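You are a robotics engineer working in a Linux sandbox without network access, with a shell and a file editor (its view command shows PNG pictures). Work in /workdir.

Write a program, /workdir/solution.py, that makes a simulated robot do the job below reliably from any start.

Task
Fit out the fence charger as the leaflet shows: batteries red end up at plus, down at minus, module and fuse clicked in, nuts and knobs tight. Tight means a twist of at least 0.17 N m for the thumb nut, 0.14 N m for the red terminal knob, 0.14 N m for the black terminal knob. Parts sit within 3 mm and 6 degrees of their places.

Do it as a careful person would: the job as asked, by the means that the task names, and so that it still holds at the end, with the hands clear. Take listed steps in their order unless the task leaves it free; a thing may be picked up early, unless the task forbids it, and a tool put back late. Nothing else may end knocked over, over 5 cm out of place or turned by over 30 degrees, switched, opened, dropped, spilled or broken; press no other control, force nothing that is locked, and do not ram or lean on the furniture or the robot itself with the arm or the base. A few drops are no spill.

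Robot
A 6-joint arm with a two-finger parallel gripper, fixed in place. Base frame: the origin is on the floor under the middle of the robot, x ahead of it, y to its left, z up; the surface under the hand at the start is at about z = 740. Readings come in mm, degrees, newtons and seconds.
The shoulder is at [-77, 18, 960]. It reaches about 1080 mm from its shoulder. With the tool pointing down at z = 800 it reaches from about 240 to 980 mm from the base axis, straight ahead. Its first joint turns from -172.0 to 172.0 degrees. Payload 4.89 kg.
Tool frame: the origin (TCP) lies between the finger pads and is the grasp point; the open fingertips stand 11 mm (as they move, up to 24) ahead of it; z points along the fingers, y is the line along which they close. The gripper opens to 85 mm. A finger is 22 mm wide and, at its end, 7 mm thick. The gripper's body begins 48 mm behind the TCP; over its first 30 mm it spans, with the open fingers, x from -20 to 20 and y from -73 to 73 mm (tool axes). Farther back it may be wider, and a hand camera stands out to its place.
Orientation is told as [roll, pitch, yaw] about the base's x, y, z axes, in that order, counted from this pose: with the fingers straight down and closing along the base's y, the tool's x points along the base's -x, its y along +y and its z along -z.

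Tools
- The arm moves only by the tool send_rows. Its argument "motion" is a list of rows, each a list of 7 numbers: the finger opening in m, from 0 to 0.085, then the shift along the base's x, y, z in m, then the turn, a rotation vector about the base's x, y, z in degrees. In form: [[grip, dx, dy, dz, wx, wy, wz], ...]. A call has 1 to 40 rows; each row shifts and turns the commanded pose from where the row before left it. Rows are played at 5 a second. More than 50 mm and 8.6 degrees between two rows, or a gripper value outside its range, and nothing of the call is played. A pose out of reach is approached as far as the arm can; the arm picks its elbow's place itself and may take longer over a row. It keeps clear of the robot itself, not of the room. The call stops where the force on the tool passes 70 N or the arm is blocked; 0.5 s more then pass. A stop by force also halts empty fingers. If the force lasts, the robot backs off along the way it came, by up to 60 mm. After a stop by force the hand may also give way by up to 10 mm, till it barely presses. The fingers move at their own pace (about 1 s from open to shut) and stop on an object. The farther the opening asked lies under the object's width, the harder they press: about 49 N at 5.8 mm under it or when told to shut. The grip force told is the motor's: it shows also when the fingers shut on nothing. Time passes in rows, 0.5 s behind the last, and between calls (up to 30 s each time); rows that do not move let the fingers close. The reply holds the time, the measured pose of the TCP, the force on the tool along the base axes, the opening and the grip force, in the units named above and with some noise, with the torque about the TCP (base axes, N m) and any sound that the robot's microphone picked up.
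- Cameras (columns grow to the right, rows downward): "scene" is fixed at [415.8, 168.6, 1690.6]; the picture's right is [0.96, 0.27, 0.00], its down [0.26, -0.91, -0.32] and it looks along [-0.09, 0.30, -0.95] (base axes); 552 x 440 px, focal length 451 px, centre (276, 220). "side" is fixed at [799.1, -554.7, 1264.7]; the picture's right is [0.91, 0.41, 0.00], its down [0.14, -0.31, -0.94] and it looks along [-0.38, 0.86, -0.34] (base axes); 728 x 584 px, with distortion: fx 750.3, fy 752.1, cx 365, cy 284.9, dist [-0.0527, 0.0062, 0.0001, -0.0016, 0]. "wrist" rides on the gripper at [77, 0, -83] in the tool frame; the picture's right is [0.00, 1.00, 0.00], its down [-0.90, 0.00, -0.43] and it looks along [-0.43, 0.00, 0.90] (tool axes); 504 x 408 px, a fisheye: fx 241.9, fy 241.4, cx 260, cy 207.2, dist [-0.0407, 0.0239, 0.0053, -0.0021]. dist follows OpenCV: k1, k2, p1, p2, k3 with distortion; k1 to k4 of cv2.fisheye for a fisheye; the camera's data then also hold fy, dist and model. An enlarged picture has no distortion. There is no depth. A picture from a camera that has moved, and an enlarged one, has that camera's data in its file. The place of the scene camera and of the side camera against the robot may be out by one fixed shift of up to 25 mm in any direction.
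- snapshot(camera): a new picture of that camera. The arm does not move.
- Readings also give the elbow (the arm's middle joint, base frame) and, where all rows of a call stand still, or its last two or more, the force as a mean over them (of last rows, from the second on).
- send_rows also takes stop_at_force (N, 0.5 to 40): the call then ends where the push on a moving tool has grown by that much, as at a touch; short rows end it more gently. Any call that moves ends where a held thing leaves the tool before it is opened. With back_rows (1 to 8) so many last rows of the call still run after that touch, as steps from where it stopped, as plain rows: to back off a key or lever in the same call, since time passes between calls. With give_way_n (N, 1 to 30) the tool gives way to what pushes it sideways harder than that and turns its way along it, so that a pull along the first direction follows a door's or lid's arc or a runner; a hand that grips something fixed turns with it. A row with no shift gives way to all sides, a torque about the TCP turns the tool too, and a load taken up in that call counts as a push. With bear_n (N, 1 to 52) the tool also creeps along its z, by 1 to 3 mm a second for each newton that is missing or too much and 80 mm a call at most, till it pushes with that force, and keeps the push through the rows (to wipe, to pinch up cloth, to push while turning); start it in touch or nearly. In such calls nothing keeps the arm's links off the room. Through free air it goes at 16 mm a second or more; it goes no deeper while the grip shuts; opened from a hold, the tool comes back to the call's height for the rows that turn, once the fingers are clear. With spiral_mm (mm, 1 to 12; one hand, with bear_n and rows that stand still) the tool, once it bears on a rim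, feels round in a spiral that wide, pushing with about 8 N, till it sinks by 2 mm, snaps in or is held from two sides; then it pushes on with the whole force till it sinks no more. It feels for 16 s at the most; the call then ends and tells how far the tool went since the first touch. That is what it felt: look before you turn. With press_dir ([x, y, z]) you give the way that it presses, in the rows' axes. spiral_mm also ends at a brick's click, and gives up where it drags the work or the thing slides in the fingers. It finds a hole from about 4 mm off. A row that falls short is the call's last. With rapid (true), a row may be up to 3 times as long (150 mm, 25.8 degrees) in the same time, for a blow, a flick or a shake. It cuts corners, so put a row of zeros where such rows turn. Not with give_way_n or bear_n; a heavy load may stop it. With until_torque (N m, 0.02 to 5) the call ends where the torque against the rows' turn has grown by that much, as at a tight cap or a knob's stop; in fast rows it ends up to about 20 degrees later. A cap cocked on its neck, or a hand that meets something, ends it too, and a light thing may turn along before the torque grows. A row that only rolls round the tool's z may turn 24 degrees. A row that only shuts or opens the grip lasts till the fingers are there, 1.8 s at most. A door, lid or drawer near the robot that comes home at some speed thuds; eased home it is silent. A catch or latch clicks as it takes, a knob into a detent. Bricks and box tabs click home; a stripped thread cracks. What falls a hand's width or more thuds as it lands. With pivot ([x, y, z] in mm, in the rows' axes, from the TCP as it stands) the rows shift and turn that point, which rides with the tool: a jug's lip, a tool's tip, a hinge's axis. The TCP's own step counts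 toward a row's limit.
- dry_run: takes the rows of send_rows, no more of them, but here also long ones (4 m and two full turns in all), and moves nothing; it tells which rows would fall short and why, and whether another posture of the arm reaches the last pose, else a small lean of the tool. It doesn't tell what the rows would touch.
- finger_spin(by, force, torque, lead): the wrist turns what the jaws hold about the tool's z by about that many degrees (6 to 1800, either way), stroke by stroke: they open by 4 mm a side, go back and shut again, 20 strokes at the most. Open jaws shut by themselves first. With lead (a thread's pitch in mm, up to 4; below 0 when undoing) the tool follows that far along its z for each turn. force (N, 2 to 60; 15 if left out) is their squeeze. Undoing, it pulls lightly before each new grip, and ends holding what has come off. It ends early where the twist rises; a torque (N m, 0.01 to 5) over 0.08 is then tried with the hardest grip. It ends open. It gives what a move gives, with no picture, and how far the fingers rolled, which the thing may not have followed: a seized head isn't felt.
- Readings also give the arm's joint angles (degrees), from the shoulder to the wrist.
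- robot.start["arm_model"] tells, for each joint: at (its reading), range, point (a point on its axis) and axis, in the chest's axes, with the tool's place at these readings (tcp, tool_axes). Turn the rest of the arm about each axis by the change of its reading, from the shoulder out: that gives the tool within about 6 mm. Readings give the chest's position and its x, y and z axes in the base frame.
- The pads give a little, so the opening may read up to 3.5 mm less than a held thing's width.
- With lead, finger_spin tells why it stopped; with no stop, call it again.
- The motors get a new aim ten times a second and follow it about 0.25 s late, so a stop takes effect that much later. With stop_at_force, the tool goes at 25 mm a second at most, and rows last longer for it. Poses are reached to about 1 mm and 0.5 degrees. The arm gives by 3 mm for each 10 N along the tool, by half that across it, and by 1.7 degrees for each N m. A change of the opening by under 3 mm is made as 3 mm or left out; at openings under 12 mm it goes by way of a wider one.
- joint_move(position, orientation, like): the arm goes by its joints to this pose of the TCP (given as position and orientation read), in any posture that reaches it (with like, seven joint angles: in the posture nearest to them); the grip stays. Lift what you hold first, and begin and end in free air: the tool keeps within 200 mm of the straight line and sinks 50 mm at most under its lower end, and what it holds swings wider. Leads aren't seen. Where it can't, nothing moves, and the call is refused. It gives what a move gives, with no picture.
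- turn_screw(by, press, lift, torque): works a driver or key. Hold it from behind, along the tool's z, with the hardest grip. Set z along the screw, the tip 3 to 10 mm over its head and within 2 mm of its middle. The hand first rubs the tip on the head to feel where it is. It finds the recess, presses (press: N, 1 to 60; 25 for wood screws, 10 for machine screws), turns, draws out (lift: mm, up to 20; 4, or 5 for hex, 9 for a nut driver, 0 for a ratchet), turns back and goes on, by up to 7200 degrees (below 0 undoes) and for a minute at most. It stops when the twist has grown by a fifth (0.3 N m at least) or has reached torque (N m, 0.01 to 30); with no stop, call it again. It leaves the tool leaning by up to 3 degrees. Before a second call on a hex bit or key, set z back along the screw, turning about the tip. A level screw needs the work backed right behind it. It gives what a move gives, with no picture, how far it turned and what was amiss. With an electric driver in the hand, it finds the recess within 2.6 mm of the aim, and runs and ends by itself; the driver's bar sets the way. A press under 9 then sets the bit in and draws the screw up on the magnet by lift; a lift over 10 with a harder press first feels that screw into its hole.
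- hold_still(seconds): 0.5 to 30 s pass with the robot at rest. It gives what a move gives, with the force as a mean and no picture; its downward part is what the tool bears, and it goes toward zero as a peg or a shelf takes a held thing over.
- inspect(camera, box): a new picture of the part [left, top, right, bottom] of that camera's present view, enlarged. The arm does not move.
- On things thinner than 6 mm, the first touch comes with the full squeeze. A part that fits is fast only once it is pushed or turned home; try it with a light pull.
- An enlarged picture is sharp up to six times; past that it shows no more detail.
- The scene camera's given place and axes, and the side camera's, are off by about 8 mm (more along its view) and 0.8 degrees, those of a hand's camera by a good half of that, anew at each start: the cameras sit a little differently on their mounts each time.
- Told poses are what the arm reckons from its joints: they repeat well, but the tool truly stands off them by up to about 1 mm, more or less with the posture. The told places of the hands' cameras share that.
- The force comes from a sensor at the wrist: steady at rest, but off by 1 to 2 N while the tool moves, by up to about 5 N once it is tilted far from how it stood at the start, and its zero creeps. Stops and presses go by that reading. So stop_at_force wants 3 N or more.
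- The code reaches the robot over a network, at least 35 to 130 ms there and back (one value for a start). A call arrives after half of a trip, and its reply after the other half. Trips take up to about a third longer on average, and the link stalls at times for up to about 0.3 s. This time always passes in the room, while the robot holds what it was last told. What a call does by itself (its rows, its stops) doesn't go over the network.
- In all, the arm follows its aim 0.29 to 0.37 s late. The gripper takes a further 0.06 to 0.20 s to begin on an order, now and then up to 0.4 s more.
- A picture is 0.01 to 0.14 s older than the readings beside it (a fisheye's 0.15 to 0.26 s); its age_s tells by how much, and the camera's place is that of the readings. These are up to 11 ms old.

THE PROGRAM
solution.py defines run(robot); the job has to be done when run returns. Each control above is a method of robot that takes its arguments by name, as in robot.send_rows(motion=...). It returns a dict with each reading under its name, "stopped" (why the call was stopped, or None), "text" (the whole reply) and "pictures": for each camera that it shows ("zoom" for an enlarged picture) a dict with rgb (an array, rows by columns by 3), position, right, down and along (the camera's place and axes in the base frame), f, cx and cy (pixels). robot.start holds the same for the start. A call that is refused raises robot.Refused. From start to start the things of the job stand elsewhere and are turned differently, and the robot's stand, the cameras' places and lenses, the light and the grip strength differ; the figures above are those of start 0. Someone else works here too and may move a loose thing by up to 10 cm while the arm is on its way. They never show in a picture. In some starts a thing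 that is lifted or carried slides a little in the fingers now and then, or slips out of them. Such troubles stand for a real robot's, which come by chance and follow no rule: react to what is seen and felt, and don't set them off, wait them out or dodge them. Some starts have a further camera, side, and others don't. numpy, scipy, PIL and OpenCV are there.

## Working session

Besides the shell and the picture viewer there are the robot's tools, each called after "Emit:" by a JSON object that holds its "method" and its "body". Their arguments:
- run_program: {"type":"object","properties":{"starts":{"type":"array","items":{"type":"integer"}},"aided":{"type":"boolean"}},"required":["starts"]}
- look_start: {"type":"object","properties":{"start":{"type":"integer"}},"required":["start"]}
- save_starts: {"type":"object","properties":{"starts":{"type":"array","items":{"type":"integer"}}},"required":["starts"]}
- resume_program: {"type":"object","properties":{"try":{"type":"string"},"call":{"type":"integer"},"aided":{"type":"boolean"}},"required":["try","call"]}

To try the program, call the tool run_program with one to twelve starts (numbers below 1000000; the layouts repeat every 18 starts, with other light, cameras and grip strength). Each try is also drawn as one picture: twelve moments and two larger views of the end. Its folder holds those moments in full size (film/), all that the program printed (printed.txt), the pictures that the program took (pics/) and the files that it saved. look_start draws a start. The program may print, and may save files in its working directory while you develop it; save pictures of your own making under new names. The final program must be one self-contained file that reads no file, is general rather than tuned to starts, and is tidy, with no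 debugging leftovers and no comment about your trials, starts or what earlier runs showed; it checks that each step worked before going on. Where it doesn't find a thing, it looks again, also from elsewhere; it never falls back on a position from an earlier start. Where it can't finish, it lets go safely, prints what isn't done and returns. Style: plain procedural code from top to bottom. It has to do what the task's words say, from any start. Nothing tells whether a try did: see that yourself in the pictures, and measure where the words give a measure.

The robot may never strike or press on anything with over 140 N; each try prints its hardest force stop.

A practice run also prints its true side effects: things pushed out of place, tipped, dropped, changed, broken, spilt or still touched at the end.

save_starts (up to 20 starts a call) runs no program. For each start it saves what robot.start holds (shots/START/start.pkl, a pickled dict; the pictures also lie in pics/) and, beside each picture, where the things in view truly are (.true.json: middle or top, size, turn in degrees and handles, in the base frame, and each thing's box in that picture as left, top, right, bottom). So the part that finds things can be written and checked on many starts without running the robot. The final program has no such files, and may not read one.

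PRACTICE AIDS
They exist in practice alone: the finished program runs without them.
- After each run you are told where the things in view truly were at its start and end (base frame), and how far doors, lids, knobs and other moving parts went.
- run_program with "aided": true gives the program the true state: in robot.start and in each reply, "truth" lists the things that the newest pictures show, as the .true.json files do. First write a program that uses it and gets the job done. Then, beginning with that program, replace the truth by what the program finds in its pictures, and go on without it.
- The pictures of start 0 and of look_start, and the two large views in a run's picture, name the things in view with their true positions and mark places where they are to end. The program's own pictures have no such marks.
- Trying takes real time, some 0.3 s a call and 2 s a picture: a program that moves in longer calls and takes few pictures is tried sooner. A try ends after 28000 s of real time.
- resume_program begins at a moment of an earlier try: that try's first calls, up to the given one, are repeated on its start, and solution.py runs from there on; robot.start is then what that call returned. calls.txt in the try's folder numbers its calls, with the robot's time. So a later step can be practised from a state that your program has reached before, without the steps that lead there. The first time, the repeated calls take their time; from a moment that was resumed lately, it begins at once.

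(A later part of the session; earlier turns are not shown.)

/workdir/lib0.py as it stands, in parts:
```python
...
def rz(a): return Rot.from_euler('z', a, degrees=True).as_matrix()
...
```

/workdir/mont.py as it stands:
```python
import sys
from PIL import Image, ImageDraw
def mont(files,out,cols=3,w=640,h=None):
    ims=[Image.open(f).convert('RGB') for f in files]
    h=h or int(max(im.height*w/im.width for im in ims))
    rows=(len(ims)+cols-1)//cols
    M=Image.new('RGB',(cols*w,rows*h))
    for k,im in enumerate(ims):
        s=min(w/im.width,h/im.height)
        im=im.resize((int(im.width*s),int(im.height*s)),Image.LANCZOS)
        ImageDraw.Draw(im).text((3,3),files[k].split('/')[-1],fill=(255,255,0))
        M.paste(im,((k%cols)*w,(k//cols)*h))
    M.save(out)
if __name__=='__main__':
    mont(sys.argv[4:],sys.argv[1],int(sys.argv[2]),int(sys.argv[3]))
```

Emit:
{"method": "run_program", "body": {"starts": [0], "aided": true}}

```text
start 0: the program ran to its end; ended at 91 s after 62 calls; force stops 0; side effects: none; picture: runs/003_start0/film.png
truly, at the start (base frame, mm): fence charger case middle [393.0, 506.0, 785.0], turned -46.0 degrees; battery middle [114.0, 713.0, 762.0], turned -45.0 degrees; battery middle [153.0, 672.0, 762.0], turned -45.0 degrees; battery middle [192.0, 633.0, 762.0], turned -45.0 degrees; battery middle [179.0, 778.0, 762.0], turned -45.0 degrees; battery middle [219.0, 738.0, 762.0], turned -45.0 degrees; battery middle [257.0, 698.0, 762.0], turned -45.0 degrees; battery cover middle [456.0, 234.0, 761.0], turned 145.0 degrees; thumb nut middle [149.0, 567.0, 747.0], turned -100.0 degrees; thumb nut middle [215.0, 529.0, 747.0], turned -35.0 degrees; red terminal knob middle [231.0, 434.0, 751.0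], turned 68.0 degrees; black terminal knob middle [319.0, 424.0, 751.0], turned 8.0 degrees; pulse module middle [548.0, 535.0, 755.0], turned 50.0 degrees; blade fuse middle [523.0, 346.0, 762.0], turned -45.0 degrees
truly, at the end (base frame, mm): fence charger case middle [393.0, 506.0, 785.0], turned -46.0 degrees; battery middle [114.0, 713.0, 762.0], turned -45.0 degrees; battery middle [153.0, 672.0, 762.0], turned -45.0 degrees; battery middle [192.0, 633.0, 762.0], turned -45.0 degrees; battery middle [179.0, 778.0, 762.0], turned -45.0 degrees; battery middle [219.0, 738.0, 762.0], turned -45.0 degrees; battery middle [257.0, 698.0, 762.0], turned -45.0 degrees; battery cover middle [456.0, 234.0, 761.0], turned 145.0 degrees; thumb nut middle [149.0, 567.0, 747.0], turned -100.0 degrees; thumb nut middle [215.0, 529.0, 747.0], turned -35.0 degrees; red terminal knob middle [231.0, 434.0, 751.0], turned 68.0 degrees; black terminal knob middle [319.0, 424.0, 751.0], turned 8.0 degrees; pulse module middle [548.0, 535.0, 755.0], turned 50.0 degrees; blade fuse middle [523.0, 346.0, 762.0], turned -45.0 degrees; leaflet middle [607.0, 714.0, 873.0], turned -43.0 degrees
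9.7] F [0.4, -0.3, 0.4] T [0.04, 0.08, 0.0] gap 85.3 0.0 stop None {'mean force': [0.6, -0.28, 0.16]}
blade fuse t 47.6 p [538.2, 361.5, 885.9] o [0.0, 20.2, 45.0] F [0.6, 0.4, -0.8] T [-0.11, 0.09, -0.02] gap 85.3 0.2 stop None {'mean force': [0.33, -0.21, -0.57]}
blade fuse t 51.0 p [499.2, 359.8, 876.8] o [0.2, -5.0, -30.3] F [0.3, -0.2, 0.4] T [0.01, 0.05, 0.01] gap 85.3 0.2 stop None {'mean force': [0.45, -0.07, 0.42]}
battery cover t 54.4 p [471.5, 249.8, 885.2] o [-0.3, 19.7, 45.1] F [0.8, 0.1, -0.5] T [-0.07, 0.14, -0.05] gap 85.3 0.1 stop None {'mean force': [0.52, 0.04, -0.51]}
battery cover t 57.7 p [431.4, 248.0, 873.7] o [-0.1, -4.9, -29.9] F [0.0, 0.2, 0.3] T [-0.01, 0.0, 0.0] gap 85.3 0.0 stop None {'mean force': [0.05, -0.09, 0.34]}
black terminal knob t 61.1 p [334.4, 439.6, 876.4] o [-0.1, 20.1, 44.6] F [0.2, -0.3, -0.8] T [0.01, 0.04, -0.04] gap 85.3 0.1 stop None {'mean force': [-0.1, 0.1, -0.38]}
black terminal knob t 64.5 p [295.0, 437.2, 864.5] o [0.0, -5.0, -29.6] F [0.5, 0.3, -0.2] T [-0.04, 0.06, -0.02] gap 85.3 0.1 stop None {'mean force': [0.5, 0.22, -0.04]}
thumb nut t 67.9 p [231.2, 544.6, 871.1] o [0.0, 19.9, 44.7] F [0.6, 0.0, -0.5] T [-0.04, 0.08, -0.05] gap 85.3 0.0 stop None {'mean force': [0.32, -0.03, -0.27]}
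thumb nut t 71.2 p [191.4, 542.7, 860.7] o [0.0, -4.9, -30.0] F [0.6, -0.5, 0.7] T [0.07, 0.09, 0.0] gap 85.3 0.1 stop None {'mean force': [0.65, -0.32, 0.63]}
battery t 74.6 p [272.8, 713.5, 885.9] o [-0.1, 19.9, 44.9] F [0.3, 0.5, -0.5] T [-0.13, 0.04, -0.03] gap 85.3 0.0 stop None {'mean force': [0.33, 0.52, 0.0]}
battery t 78.0 p [232.1, 711.5, 875.9] o [-0.1, -4.8, -30.0] F [0.0, 0.1, 0.1] T [-0.04, 0.0, 0.0] gap 85.3 0.0 stop None {'mean force': [0.27, -0.11, 0.16]}
 t 80.2 p [232.1, 711.4, 875.9] o [-0.1, -4.8, -30.0] F [0.2, 0.1, -0.1] T [-0.04, 0.03, 0.0] gap 85.3 0.1 stop None {'mean force': [0.19, 0.12, 0.01]}
 t 83.0 p [232.1, 711.4, 875.9] o [-0.1, -4.8, -30.0] F [0.0, 0.0, 0.1] T [-0.02, 0.01, 0.0] gap 60.5 0.0 stop None {'mean force': [0.16, 0.1, 0.0]}
 t 85.6 p [232.1, 711.4, 875.9] o [-0.1, -4.8, -30.0] F [0.1, 0.0, 0.2] T [-0.03, 0.03, 0.0] gap 40.5 0.1 stop None {'mean force': [0.16, 0.07, -0.01]}
 t 88.2 p [232.1, 711.4, 875.9] o [-0.1, -4.8, -30.0] F [0.4, 0.0, 0.0] T [-0.03, 0.06, 0.0] gap 20.5 0.0 stop None {'mean force': [0.15, 0.06, -0.05]}
 t 90.7 p [232.1, 711.5, 875.9] o [-0.1, -4.8, -30.0] F [0.3, 0.0, 0.0] T [-0.02, 0.05, 0.0] gap 0.0 36.1 stop None {'mean force': [0.15, 0.09, -0.06]}
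```

```bash
cd /workdir; P=runs/003_start0/pics; ls $P/*.png | xargs -n1 basename | tr '\n' ' '; F=($(ls $P/*zoom.png)); python3 mont.py v/a.png 4 480 ${F[@]:0:1} ${F[@]:2:1} ${F[@]:4:1} ${F[@]:7:1} ${F[@]:9:4}; python3 mont.py v/b.png 4 480 ${F[@]:13:12}; W=($(ls $P/*wrist.png)); python3 mont.py v/c.png 3 560 ${W[@]:2:5} ${F[@]:25:1}
```

```text
000_scene.png 000_side.png 000_wrist.png 002_zoom.png 005_zoom.png 007_zoom.png 010_zoom.png 012_zoom.png 015_zoom.png 017_zoom.png 019_zoom.png 022_zoom.png 025_zoom.png 027_zoom.png 029_zoom.png 032_zoom.png 033_wrist.png 035_zoom.png 038_zoom.png 040_zoom.png 043_zoom.png 045_zoom.png 048_zoom.png 050_zoom.png 053_zoom.png 055_zoom.png 058_zoom.png 060_zoom.png 063_zoom.png 065_wrist.png 067_wrist.png 070_wrist.png 072_wrist.png 075_wrist.png 076_zoom.png 
```

View /workdir/v/a.png

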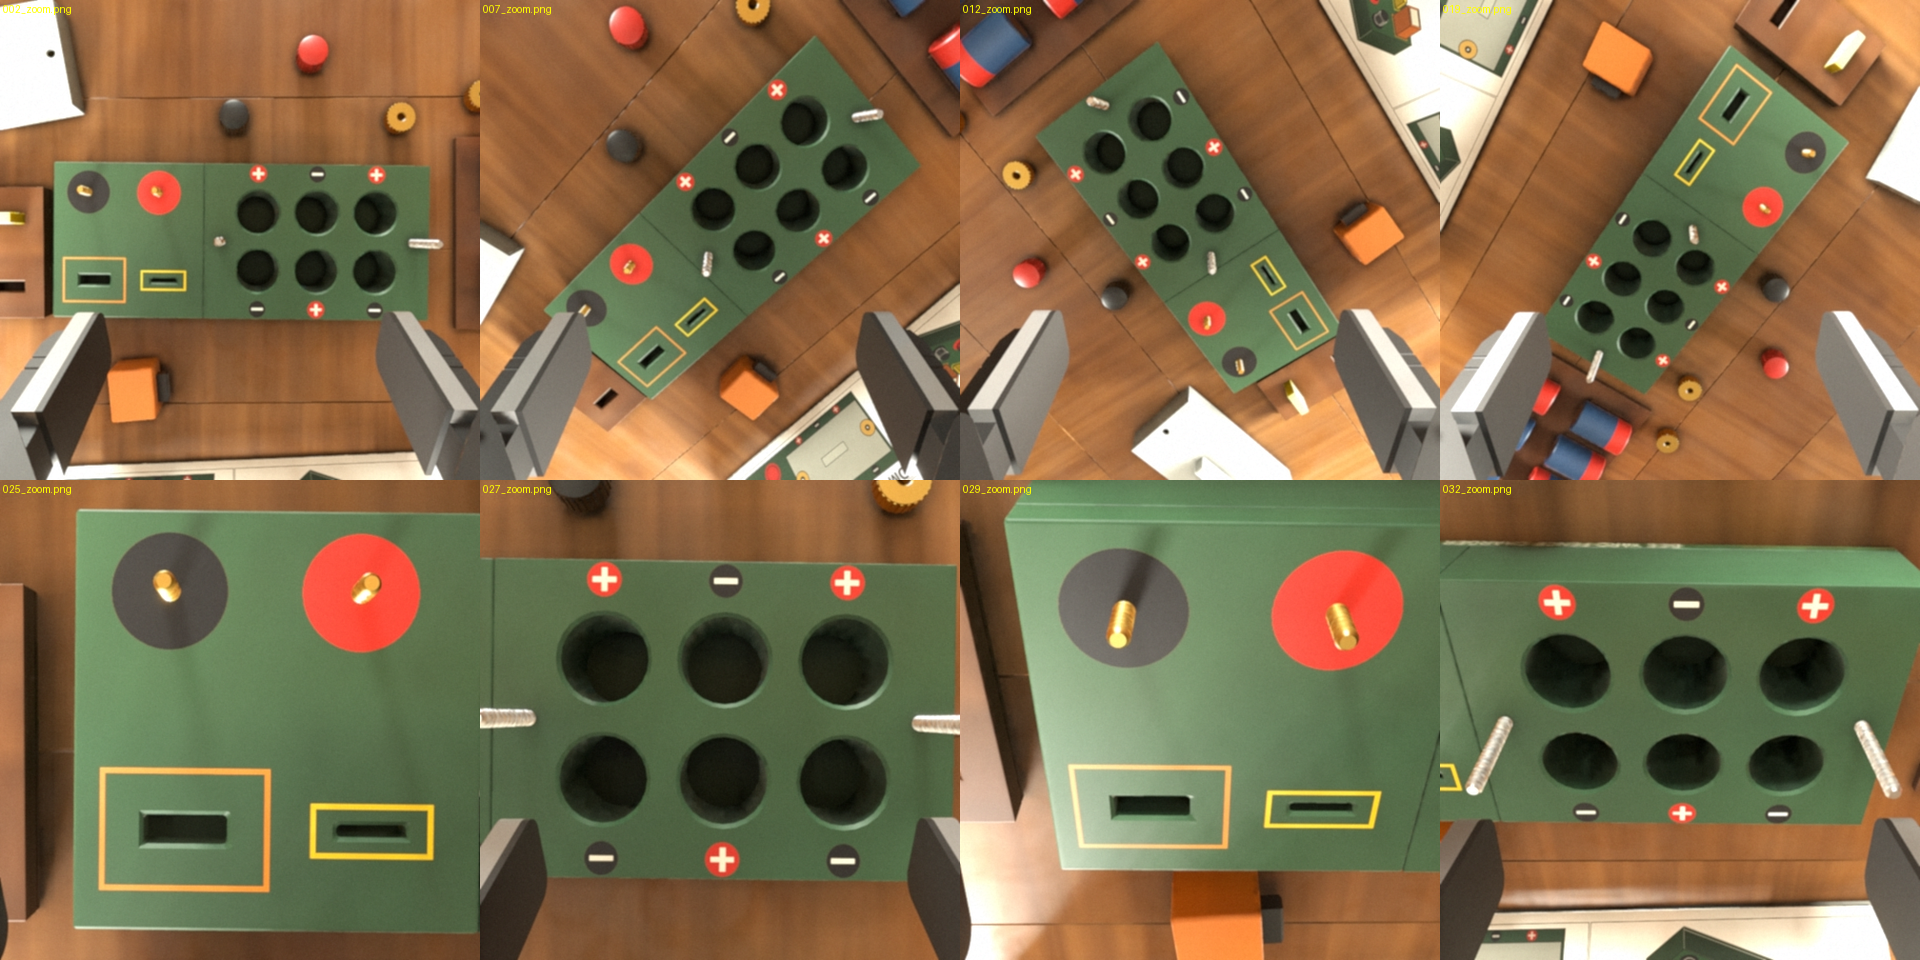

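View /workdir/v/b.png

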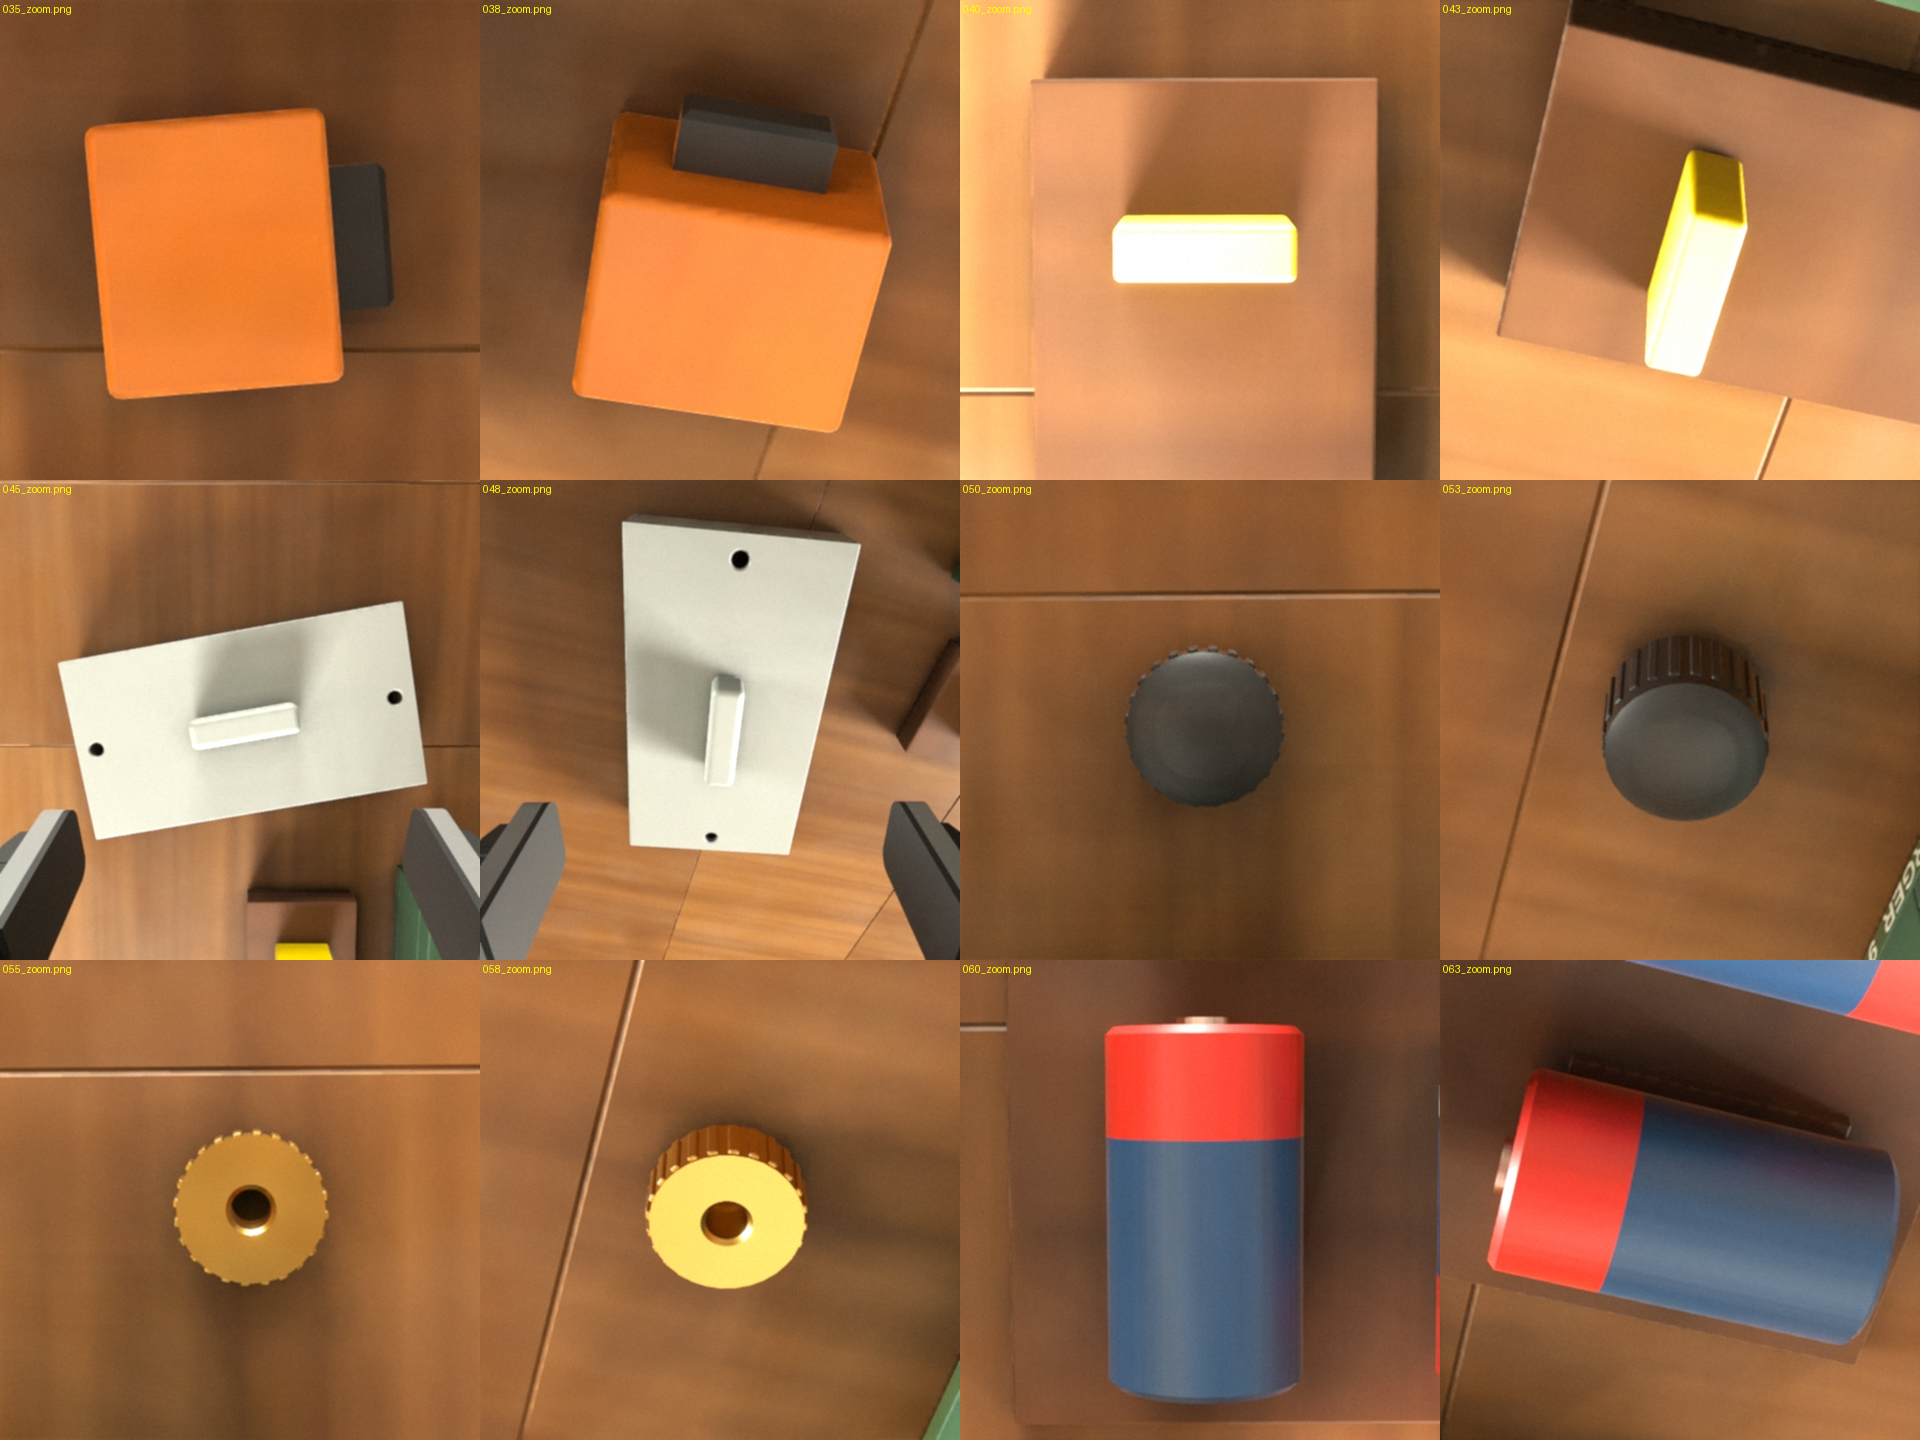

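View /workdir/v/c.png

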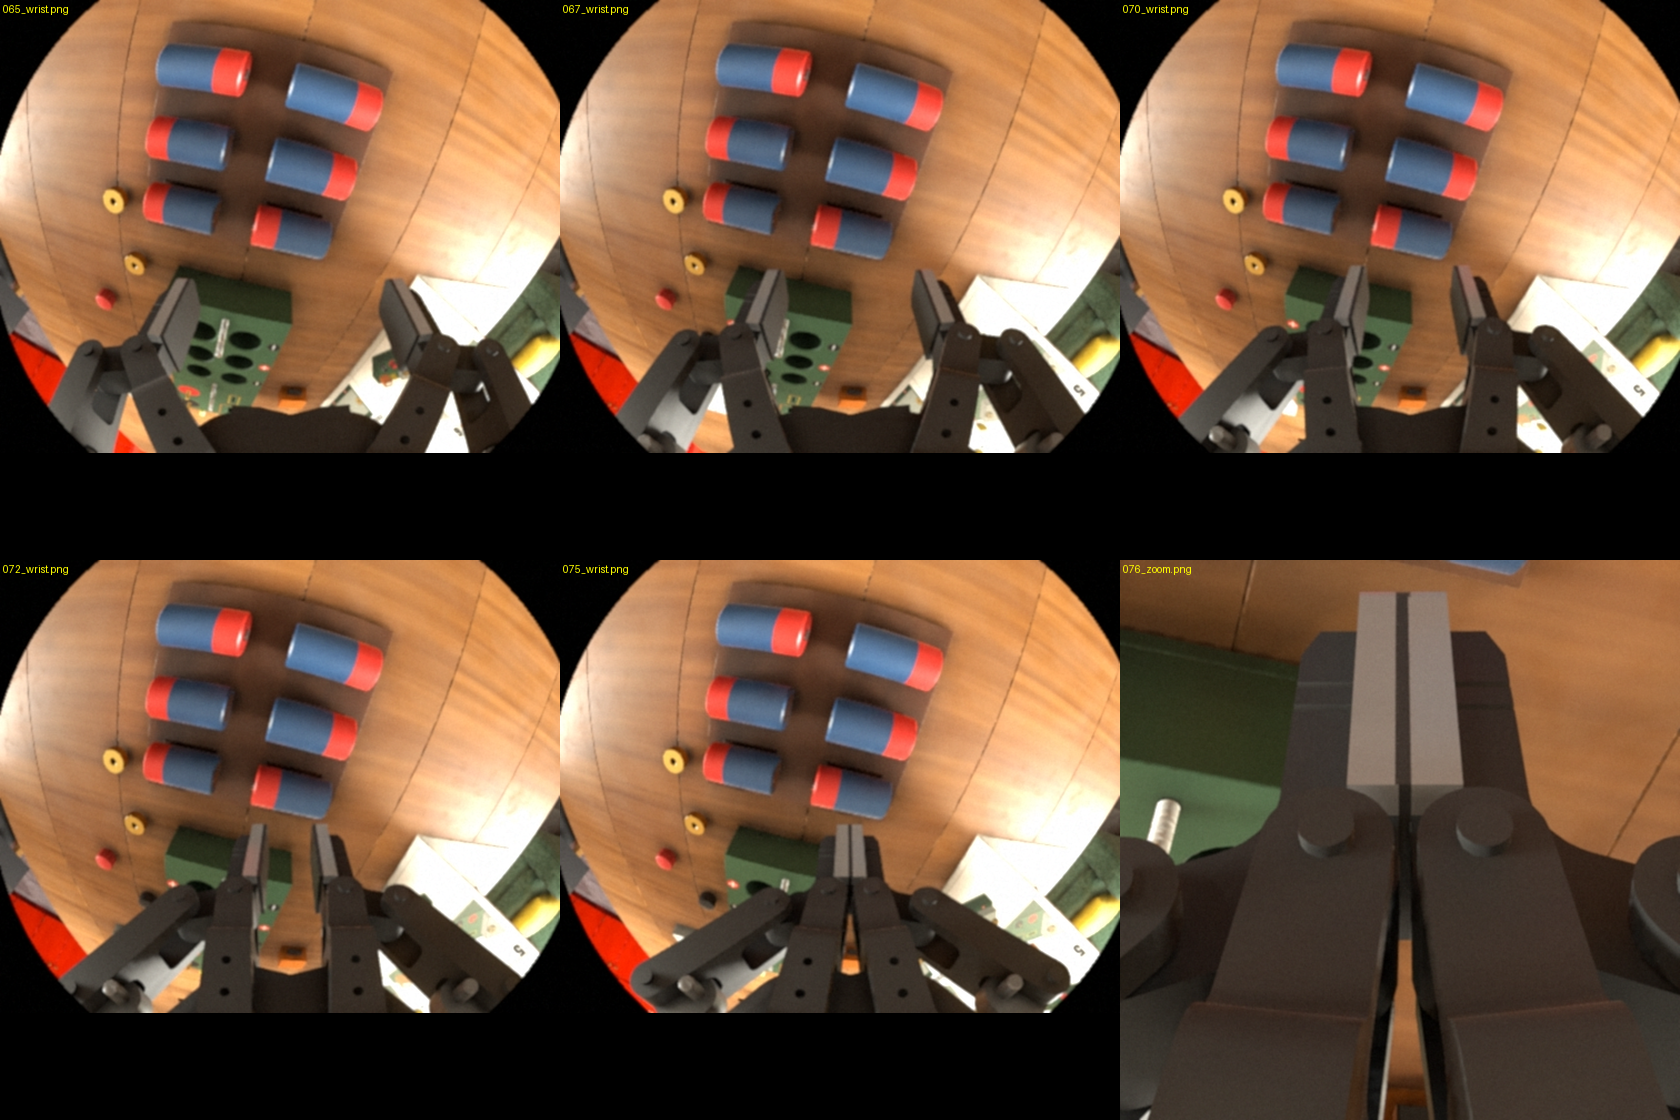

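```bash
cd /workdir; cat > geo.py <<'EOF'
from lib0 import *
from scipy.optimize import least_squares
L = pickle.load(open('runs/003_start0/log.pkl','rb'))
def camof(pic, m):
    M = np.array([pic['right'], pic['down'], pic['along']]); u,_,vt = np.linalg.svd(M); M = u@vt
    return dict(C=pic['position'] + M.T@m[:3], M=Rot.from_rotvec(m[3:], degrees=True).as_matrix()@M, f=pic['f'], c=np.array([pic['cx'],pic['cy']]))
def proj(cam, P):
    c = (P-cam['C'])@cam['M'].T; return cam['f']*c[:,:2]/c[:,2:]+cam['c']
def circle(x,y,r,n=24):
    a = np.linspace(0,2*np.pi,n,endpoint=False); N = np.c_[np.cos(a),np.sin(a),0*a]
    return np.array([x,y,0])+r*N, N
def rect(x,y,hx,hy,n=6):
    P=[];N=[]
    for t in np.linspace(-.75,.75,n):
        for s in (-1,1):
            P+= [[x+s*hx,y+t*hy,0],[x+t*hx,y+s*hy,0]]; N+=[[s,0,0],[0,s,0]]
    return np.array(P,float),np.array(N,float)
names='hx0 hp my mr rx ry bx by dr ox oy ohx ohy ow yx yy yhx yhy yw'.split()
g0=np.array([-60,47,54,7, 66,-38,123,-38,17, 118,32,25,18,1.4, 63,32,18,8,1.4])
def model(g):
    d=dict(zip(names,g)); F=[]
    for i in (-1,0,1):
        for s in (-1,1): F.append(circle(d['hx0']+i*d['hp'], s*d['my'], d['mr'],16))
    F.append(circle(d['rx'],d['ry'],d['dr'])); F.append(circle(d['bx'],d['by'],d['dr']))
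    for k in 'oy':
        F.append(rect(d[k+'x'],d[k+'y'],d[k+'hx'],d[k+'hy']))
        P,N=rect(d[k+'x'],d[k+'y'],d[k+'hx']-d[k+'w'],d[k+'hy']-d[k+'w']); F.append((P,-N))
    F.append(rect(0,0,150,62,14))
    P=np.vstack([f[0] for f in F]); N=np.vstack([f[1] for f in F]); N[-56:]*=-1
    return P,N
def green(rgb):
    I=rgb.astype(np.float32); return np.clip((I[...,1]-np.maximum(I[...,0],I[...,2]))/(I[...,1]+10)/0.2,0,1)
def find(rgb,u,n,rng,fine):
    s=np.arange(-rng,rng+.01,.5); X=(u[:,None]+s[None,:,None]*n[:,None]).astype(np.float32)
    G=cv2.remap(green(rgb),X[...,0],X[...,1],cv2.INTER_LINEAR,borderMode=cv2.BORDER_REPLICATE)
    if fine:
        I=cv2.remap(rgb.astype(np.float32),X[...,0],X[...,1],cv2.INTER_LINEAR,borderMode=cv2.BORDER_REPLICATE)
        D=np.linalg.norm(I[:,2:]-I[:,:-2],axis=2)/100*((G[:,-1]-G[:,0])>.4)[:,None]
    else: D=(G[:,2:]-G[:,:-2])
    D=D*np.exp(-.5*(s[1:-1]/rng/1.2)**2)
    k=np.clip(D.argmax(1),1,D.shape[1]-2); i=np.arange(len(u))
    a,b,c=D[i,k-1],D[i,k],D[i,k+1]
    off=np.clip(.5*(a-c)/np.minimum(a-2*b+c,-1e-6),-1,1)
    return s[1:-1][k]+.5*off, (b>.06)&(u>3).all(1)&(u<500).all(1)
V=L[:13]
def unpack(x): return x[:6], rz(x[9]), x[6:9], x[10:10+len(g0)]
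x=np.r_[np.zeros(6),393,506,785,-46,g0]
def fit(x,V,rng,fine,free):
    m,R,t,g=unpack(x); P,N=model(g); obs=[]
    for v in V:
        cam=camof(v['pic'],m); u=proj(cam,P@R.T+t); T=np.cross([0,0,1],N); tv=proj(cam,(P+T)@R.T+t)-u
        n=np.c_[tv[:,1],-tv[:,0]]; n/=np.linalg.norm(n,axis=1)[:,None]; n*=np.sign(((proj(cam,(P+N)@R.T+t)-u)*n).sum(1))[:,None]
        s,ok=find(v['pic']['rgb'],u,n,rng,fine)
        ok[-56:]&=((P[-56:]@R.T+t-cam['C'])*(N[-56:]@R.T)).sum(1)<0
        obs.append((u+s[:,None]*n,n,ok))
    def res(y,split=False):
        z=x.copy(); z[free]=y; m,R,t,g=unpack(z); P,N=model(g)
        r=[((proj(camof(v['pic'],m),P@R.T+t)-q)*n).sum(1)[ok] for v,(q,n,ok) in zip(V,obs)]
        return r if split else np.concatenate(r)
    o=least_squares(res,x[free],loss='cauchy',f_scale=max(.5,rng/6)); x=x.copy(); x[free]=o.x
    print(rng,len(o.fun),[round(float(np.median(abs(r))),2) for r in res(o.x,True)])
    return x
if __name__=='__main__':
    for rng in (14,10,8,6,5): x=fit(x,V[:9],rng,False,np.arange(10))
    for rng in (6,5,4): x=fit(x,V,rng,False,np.arange(len(x)))
    for rng in (3,2.5,2.5): x=fit(x,V,rng,True,np.arange(len(x)))
    print(x[:10].round(2)); print(dict(zip(names,x[10:].round(2).tolist()))); np.save('x0.npy',x)
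    for v in V:
        y=fit(x,[v],2.5,True,np.array([6,7,8,9])); print((y-x)[6:10].round(2))
EOF
python3 geo.py
```

```text
14 2508 [1.67, 1.6, 1.65, 1.53, 1.63, 1.49, 1.43, 1.58, 1.58]
10 2492 [1.61, 1.54, 1.51, 1.53, 1.61, 1.38, 1.39, 1.53, 1.48]
8 2494 [1.59, 1.49, 1.45, 1.48, 1.56, 1.31, 1.34, 1.45, 1.46]
6 2489 [1.56, 1.43, 1.39, 1.44, 1.51, 1.18, 1.23, 1.41, 1.44]
5 2490 [1.53, 1.45, 1.37, 1.41, 1.52, 1.16, 1.22, 1.33, 1.38]
6 2952 [0.54, 0.77, 0.55, 0.71, 0.69, 0.48, 0.57, 0.51, 0.77, 1.92, 0.62, 0.83, 1.23]
5 3055 [0.54, 0.72, 0.56, 0.7, 0.64, 0.48, 0.5, 0.47, 0.72, 1.4, 0.63, 0.9, 1.16]
4 3033 [0.44, 0.54, 0.55, 0.61, 0.56, 0.47, 0.49, 0.43, 0.7, 1.57, 0.59, 0.89, 1.2]
3 2704 [0.22, 0.27, 0.19, 0.2, 0.18, 0.2, 0.17, 0.19, 0.23, 0.61, 0.35, 0.27, 0.5]
2.5 2540 [0.17, 0.3, 0.19, 0.24, 0.19, 0.14, 0.17, 0.14, 0.28, 0.67, 0.29, 0.47, 0.44]
2.5 2404 [0.19, 0.27, 0.15, 0.24, 0.18, 0.13, 0.19, 0.12, 0.3, 0.77, 0.22, 0.49, 0.36]
[-1.2000e+00 -1.1300e+00  1.4400e+00  1.2000e-01 -2.6000e-01 -1.0000e-01
  3.9289e+02  5.0677e+02  7.8799e+02 -4.5920e+01]
{'hx0': -59.72, 'hp': 47.31, 'my': 54.19, 'mr': 6.42, 'rx': 65.7, 'ry': -37.84, 'bx': 122.31, 'by': -38.03, 'dr': 16.95, 'ox': 117.29, 'oy': 32.05, 'ohx': 25.36, 'ohy': 18.38, 'ow': 2.18, 'yx': 62.2, 'yy': 32.08, 'yhx': 18.4, 'yhy': 8.39, 'yw': 2.23}
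2.5 223 [0.12]
[ 0.03  0.2  -0.06 -0.02]
2.5 207 [0.16]
[ 0.09 -0.12 -0.43 -0.03]
2.5 212 [0.15]
[-0.01 -0.15  0.08  0.03]
2.5 233 [0.21]
[-0.13 -0.06  0.08 -0.02]
2.5 221 [0.17]
[ 0.02  0.03  0.24 -0.01]
2.5 225 [0.11]
[ 0.03  0.02 -0.13  0.02]
2.5 230 [0.16]
[ 0.07 -0.05  0.08 -0.  ]
2.5 225 [0.11]
[ 0.06  0.01 -0.13 -0.01]
2.5 221 [0.31]
[ 0.07  0.15  0.07 -0.02]
2.5 132 [0.38]
[-0.41  0.11  0.37  0.04]
2.5 62 [0.18]
[ 0.07 -0.02  0.02  0.02]
2.5 124 [0.38]
[-0.03 -0.07  0.17  0.04]
2.5 59 [0.35]
[-0.04 -0.26  0.36  0.01]
```

```bash
cd /workdir; cat > geo2.py <<'EOF'
from geo import *
from PIL import Image, ImageDraw
x=np.load('x0.npy'); m,R,t,g=unpack(x)
def rectify(v,O,ex,ey,xr,yr,s=8,step=10):
    cam=camof(v['pic'],m); X,Y=np.meshgrid(np.arange(xr[0],xr[1],1/s),np.arange(yr[1],yr[0],-1/s))
    u=proj(cam,O+X.reshape(-1,1)*ex+Y.reshape(-1,1)*ey).reshape(*X.shape,2).astype(np.float32)
    im=Image.fromarray(cv2.remap(v['pic']['rgb'],u[...,0],u[...,1],cv2.INTER_CUBIC)); d=ImageDraw.Draw(im,'RGBA')
    for a in range(int(np.ceil(xr[0]/step))*step,int(xr[1]),step):
        d.line([((a-xr[0])*s,0),((a-xr[0])*s,im.height)],fill=(0,255,255,70)); d.text(((a-xr[0])*s+2,2),str(a),fill='white')
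    for a in range(int(np.ceil(yr[0]/step))*step,int(yr[1]),step):
        d.line([(0,(yr[1]-a)*s),(im.width,(yr[1]-a)*s)],fill=(0,255,255,70)); d.text((2,(yr[1]-a)*s+2),str(a),fill='white')
    return im
def tri(obs):
    A=np.zeros((3,3));b=np.zeros(3)
    for v,u in obs:
        c=camof(v['pic'],m); d=c['M'].T@np.r_[(np.array(u)-c['c'])/c['f'],1]; d/=np.linalg.norm(d); Q=np.eye(3)-np.outer(d,d); A+=Q;b+=Q@c['C']
    return np.linalg.solve(A,b)
if __name__=='__main__':
    a=rectify(L[10],t,R[:,0],R[:,1],(-155,30),(-66,66),6); b=rectify(L[9],t,R[:,0],R[:,1],(30,155),(-66,66),6)
    M=Image.new('RGB',(a.width+b.width,a.height)); M.paste(a,(0,0)); M.paste(b,(a.width,0)); M.save('v/a.png')
    k=504/480
    for nm,o in dict(black=[(9,(165,100)),(11,(161,158))],red=[(9,(373,102)),(11,(386,160))],post1=[(0,(219,241)),(12,(33,310)),(2,(226,271))],post2=[(0,(439,244)),(12,(452,311)),(2,(398,116))]).items():
        print(nm,((tri([(L[i],np.array(u)*k) for i,u in o])-t)@R).round(1))
EOF
python3 geo2.py
```

```text
black [121.5 -38.4  15.6]
red [ 65.9 -38.4  15.5]
post1 [15.3 -0.8 42.3]
post2 [-135.8    0.6   40.2]
```

View /workdir/v/a.png

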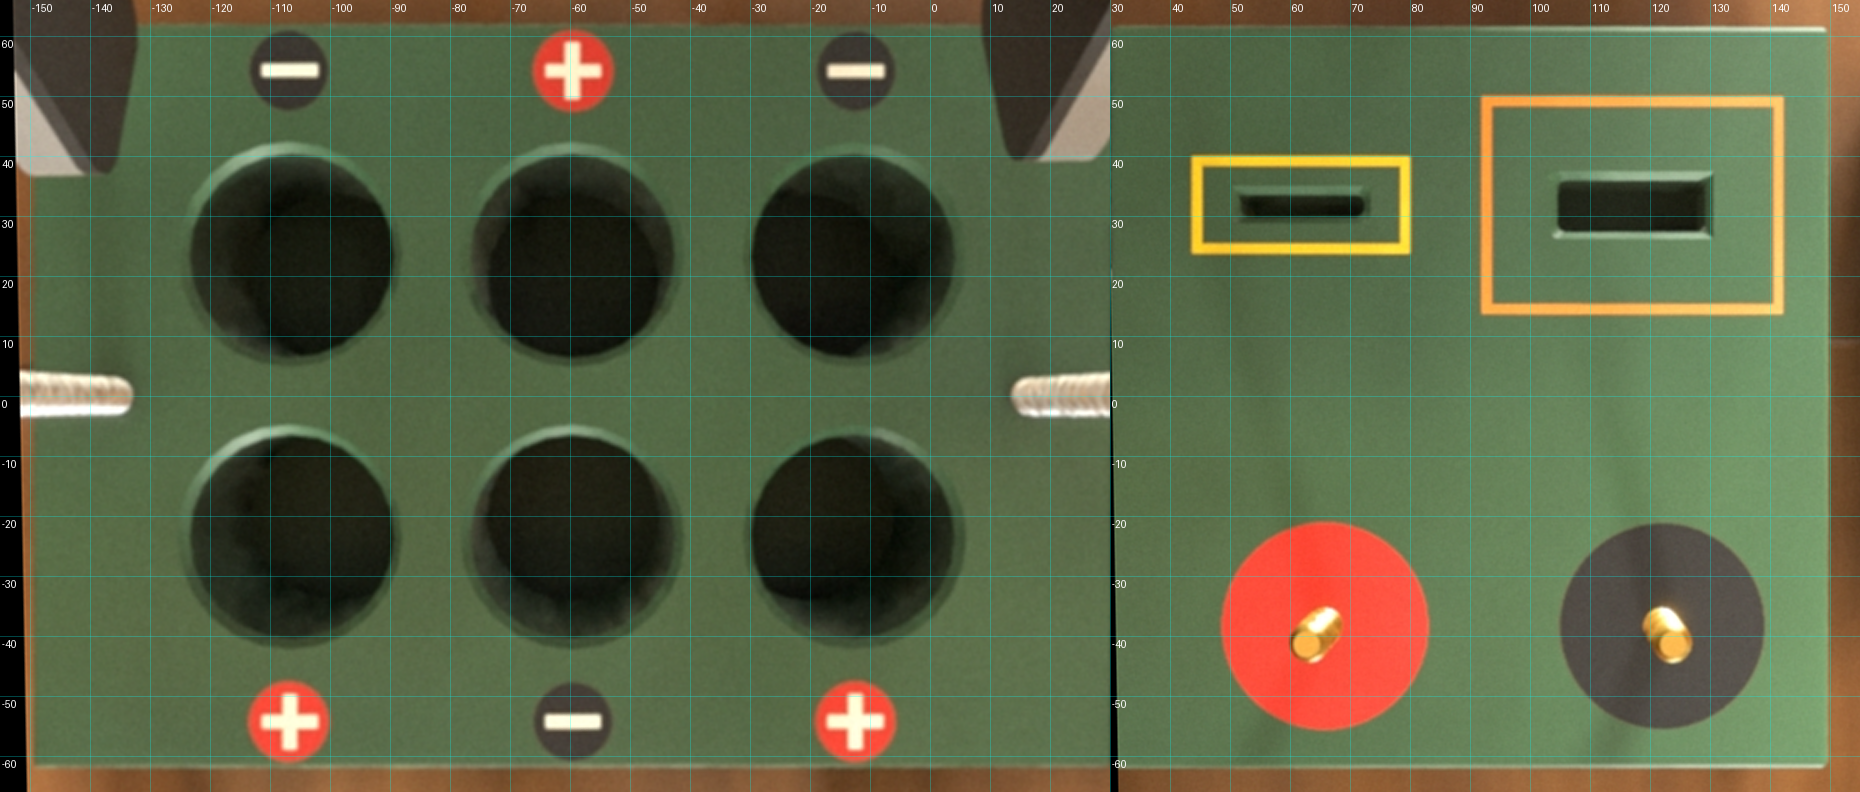

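```bash
cd /workdir; cat > geo3.py <<'EOF'
from geo2 import *
k=504/480
def T(o): return tri([(L[i],np.array(u)*k) for i,u in o])
print([ (i,l['tag']) for i,l in enumerate(L)][13:])
h1=T([(18,(96.5,749.5-480)),(19,(711-480,837-480))]); h2=T([(18,(394.5,697-480)),(19,(740-480,559-480))])
print('holes',h1,h2,np.linalg.norm(h1-h2))
h1=T([(18,(96.5,749.5-480)),(19,(740-480,559-480))]); h2=T([(18,(394.5,697-480)),(19,(711-480,837-480))])
print('holes',h1,h2,np.linalg.norm(h1-h2))
ims=[]
def E(a): return rz(a)[:,0],rz(a)[:,1]
ims.append(rectify(L[14],np.array([548,535,770.]),*E(50),(-35,35),(-35,35),7))
ims.append(rectify(L[14],np.array([548,535,759.]),*E(50),(-35,35),(-35,35),7))
ims.append(rectify(L[20],np.array([319,424,760.]),*E(50),(-20,20),(-20,20),12,5))
ims.append(rectify(L[22],np.array([215,529,754.]),*E(50),(-20,20),(-20,20),12,5))
ims.append(rectify(L[24],np.array([257,698,762.]),*E(-45),(-35,35),(-35,35),7))
ims.append(rectify(L[25],np.array([257,698,748.]),*E(-45),(-35,35),(-35,35),7))
ims.append(rectify(L[18],np.array([456,234,769.]),*E(145),(-98,98),(-49,49),5))
M=Image.new('RGB',(490*4,490*2))
for i,im in enumerate(ims): M.paste(im,((i%4)*490,(i//4)*490))
M.save('v/a.png')
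v=L[-1]
for xx in (11,):
    rectify(v,v['p']+v['R'][:,0]*xx,v['R'][:,1],v['R'][:,2],(-45,45),(-45,30),8).save('v/b.png')
EOF
python3 geo3.py
```

```text
[(13, 'w'), (14, 'pulse module'), (15, 'pulse module'), (16, 'blade fuse'), (17, 'blade fuse'), (18, 'battery cover'), (19, 'battery cover'), (20, 'black terminal knob'), (21, 'black terminal knob'), (22, 'thumb nut'), (23, 'thumb nut'), (24, 'battery'), (25, 'battery'), (26, 'grip'), (27, 'grip'), (28, 'grip'), (29, 'grip'), (30, 'grip'), (31, 'grip')]
holes [517.523287   191.65456258 766.80472764] [393.00525346 278.59392558 765.64136797] 151.870164687078
holes [ 221.418404    313.15564054 1626.76071512] [418.14004564 249.97186015 877.99805801] 776.7477782965701
```

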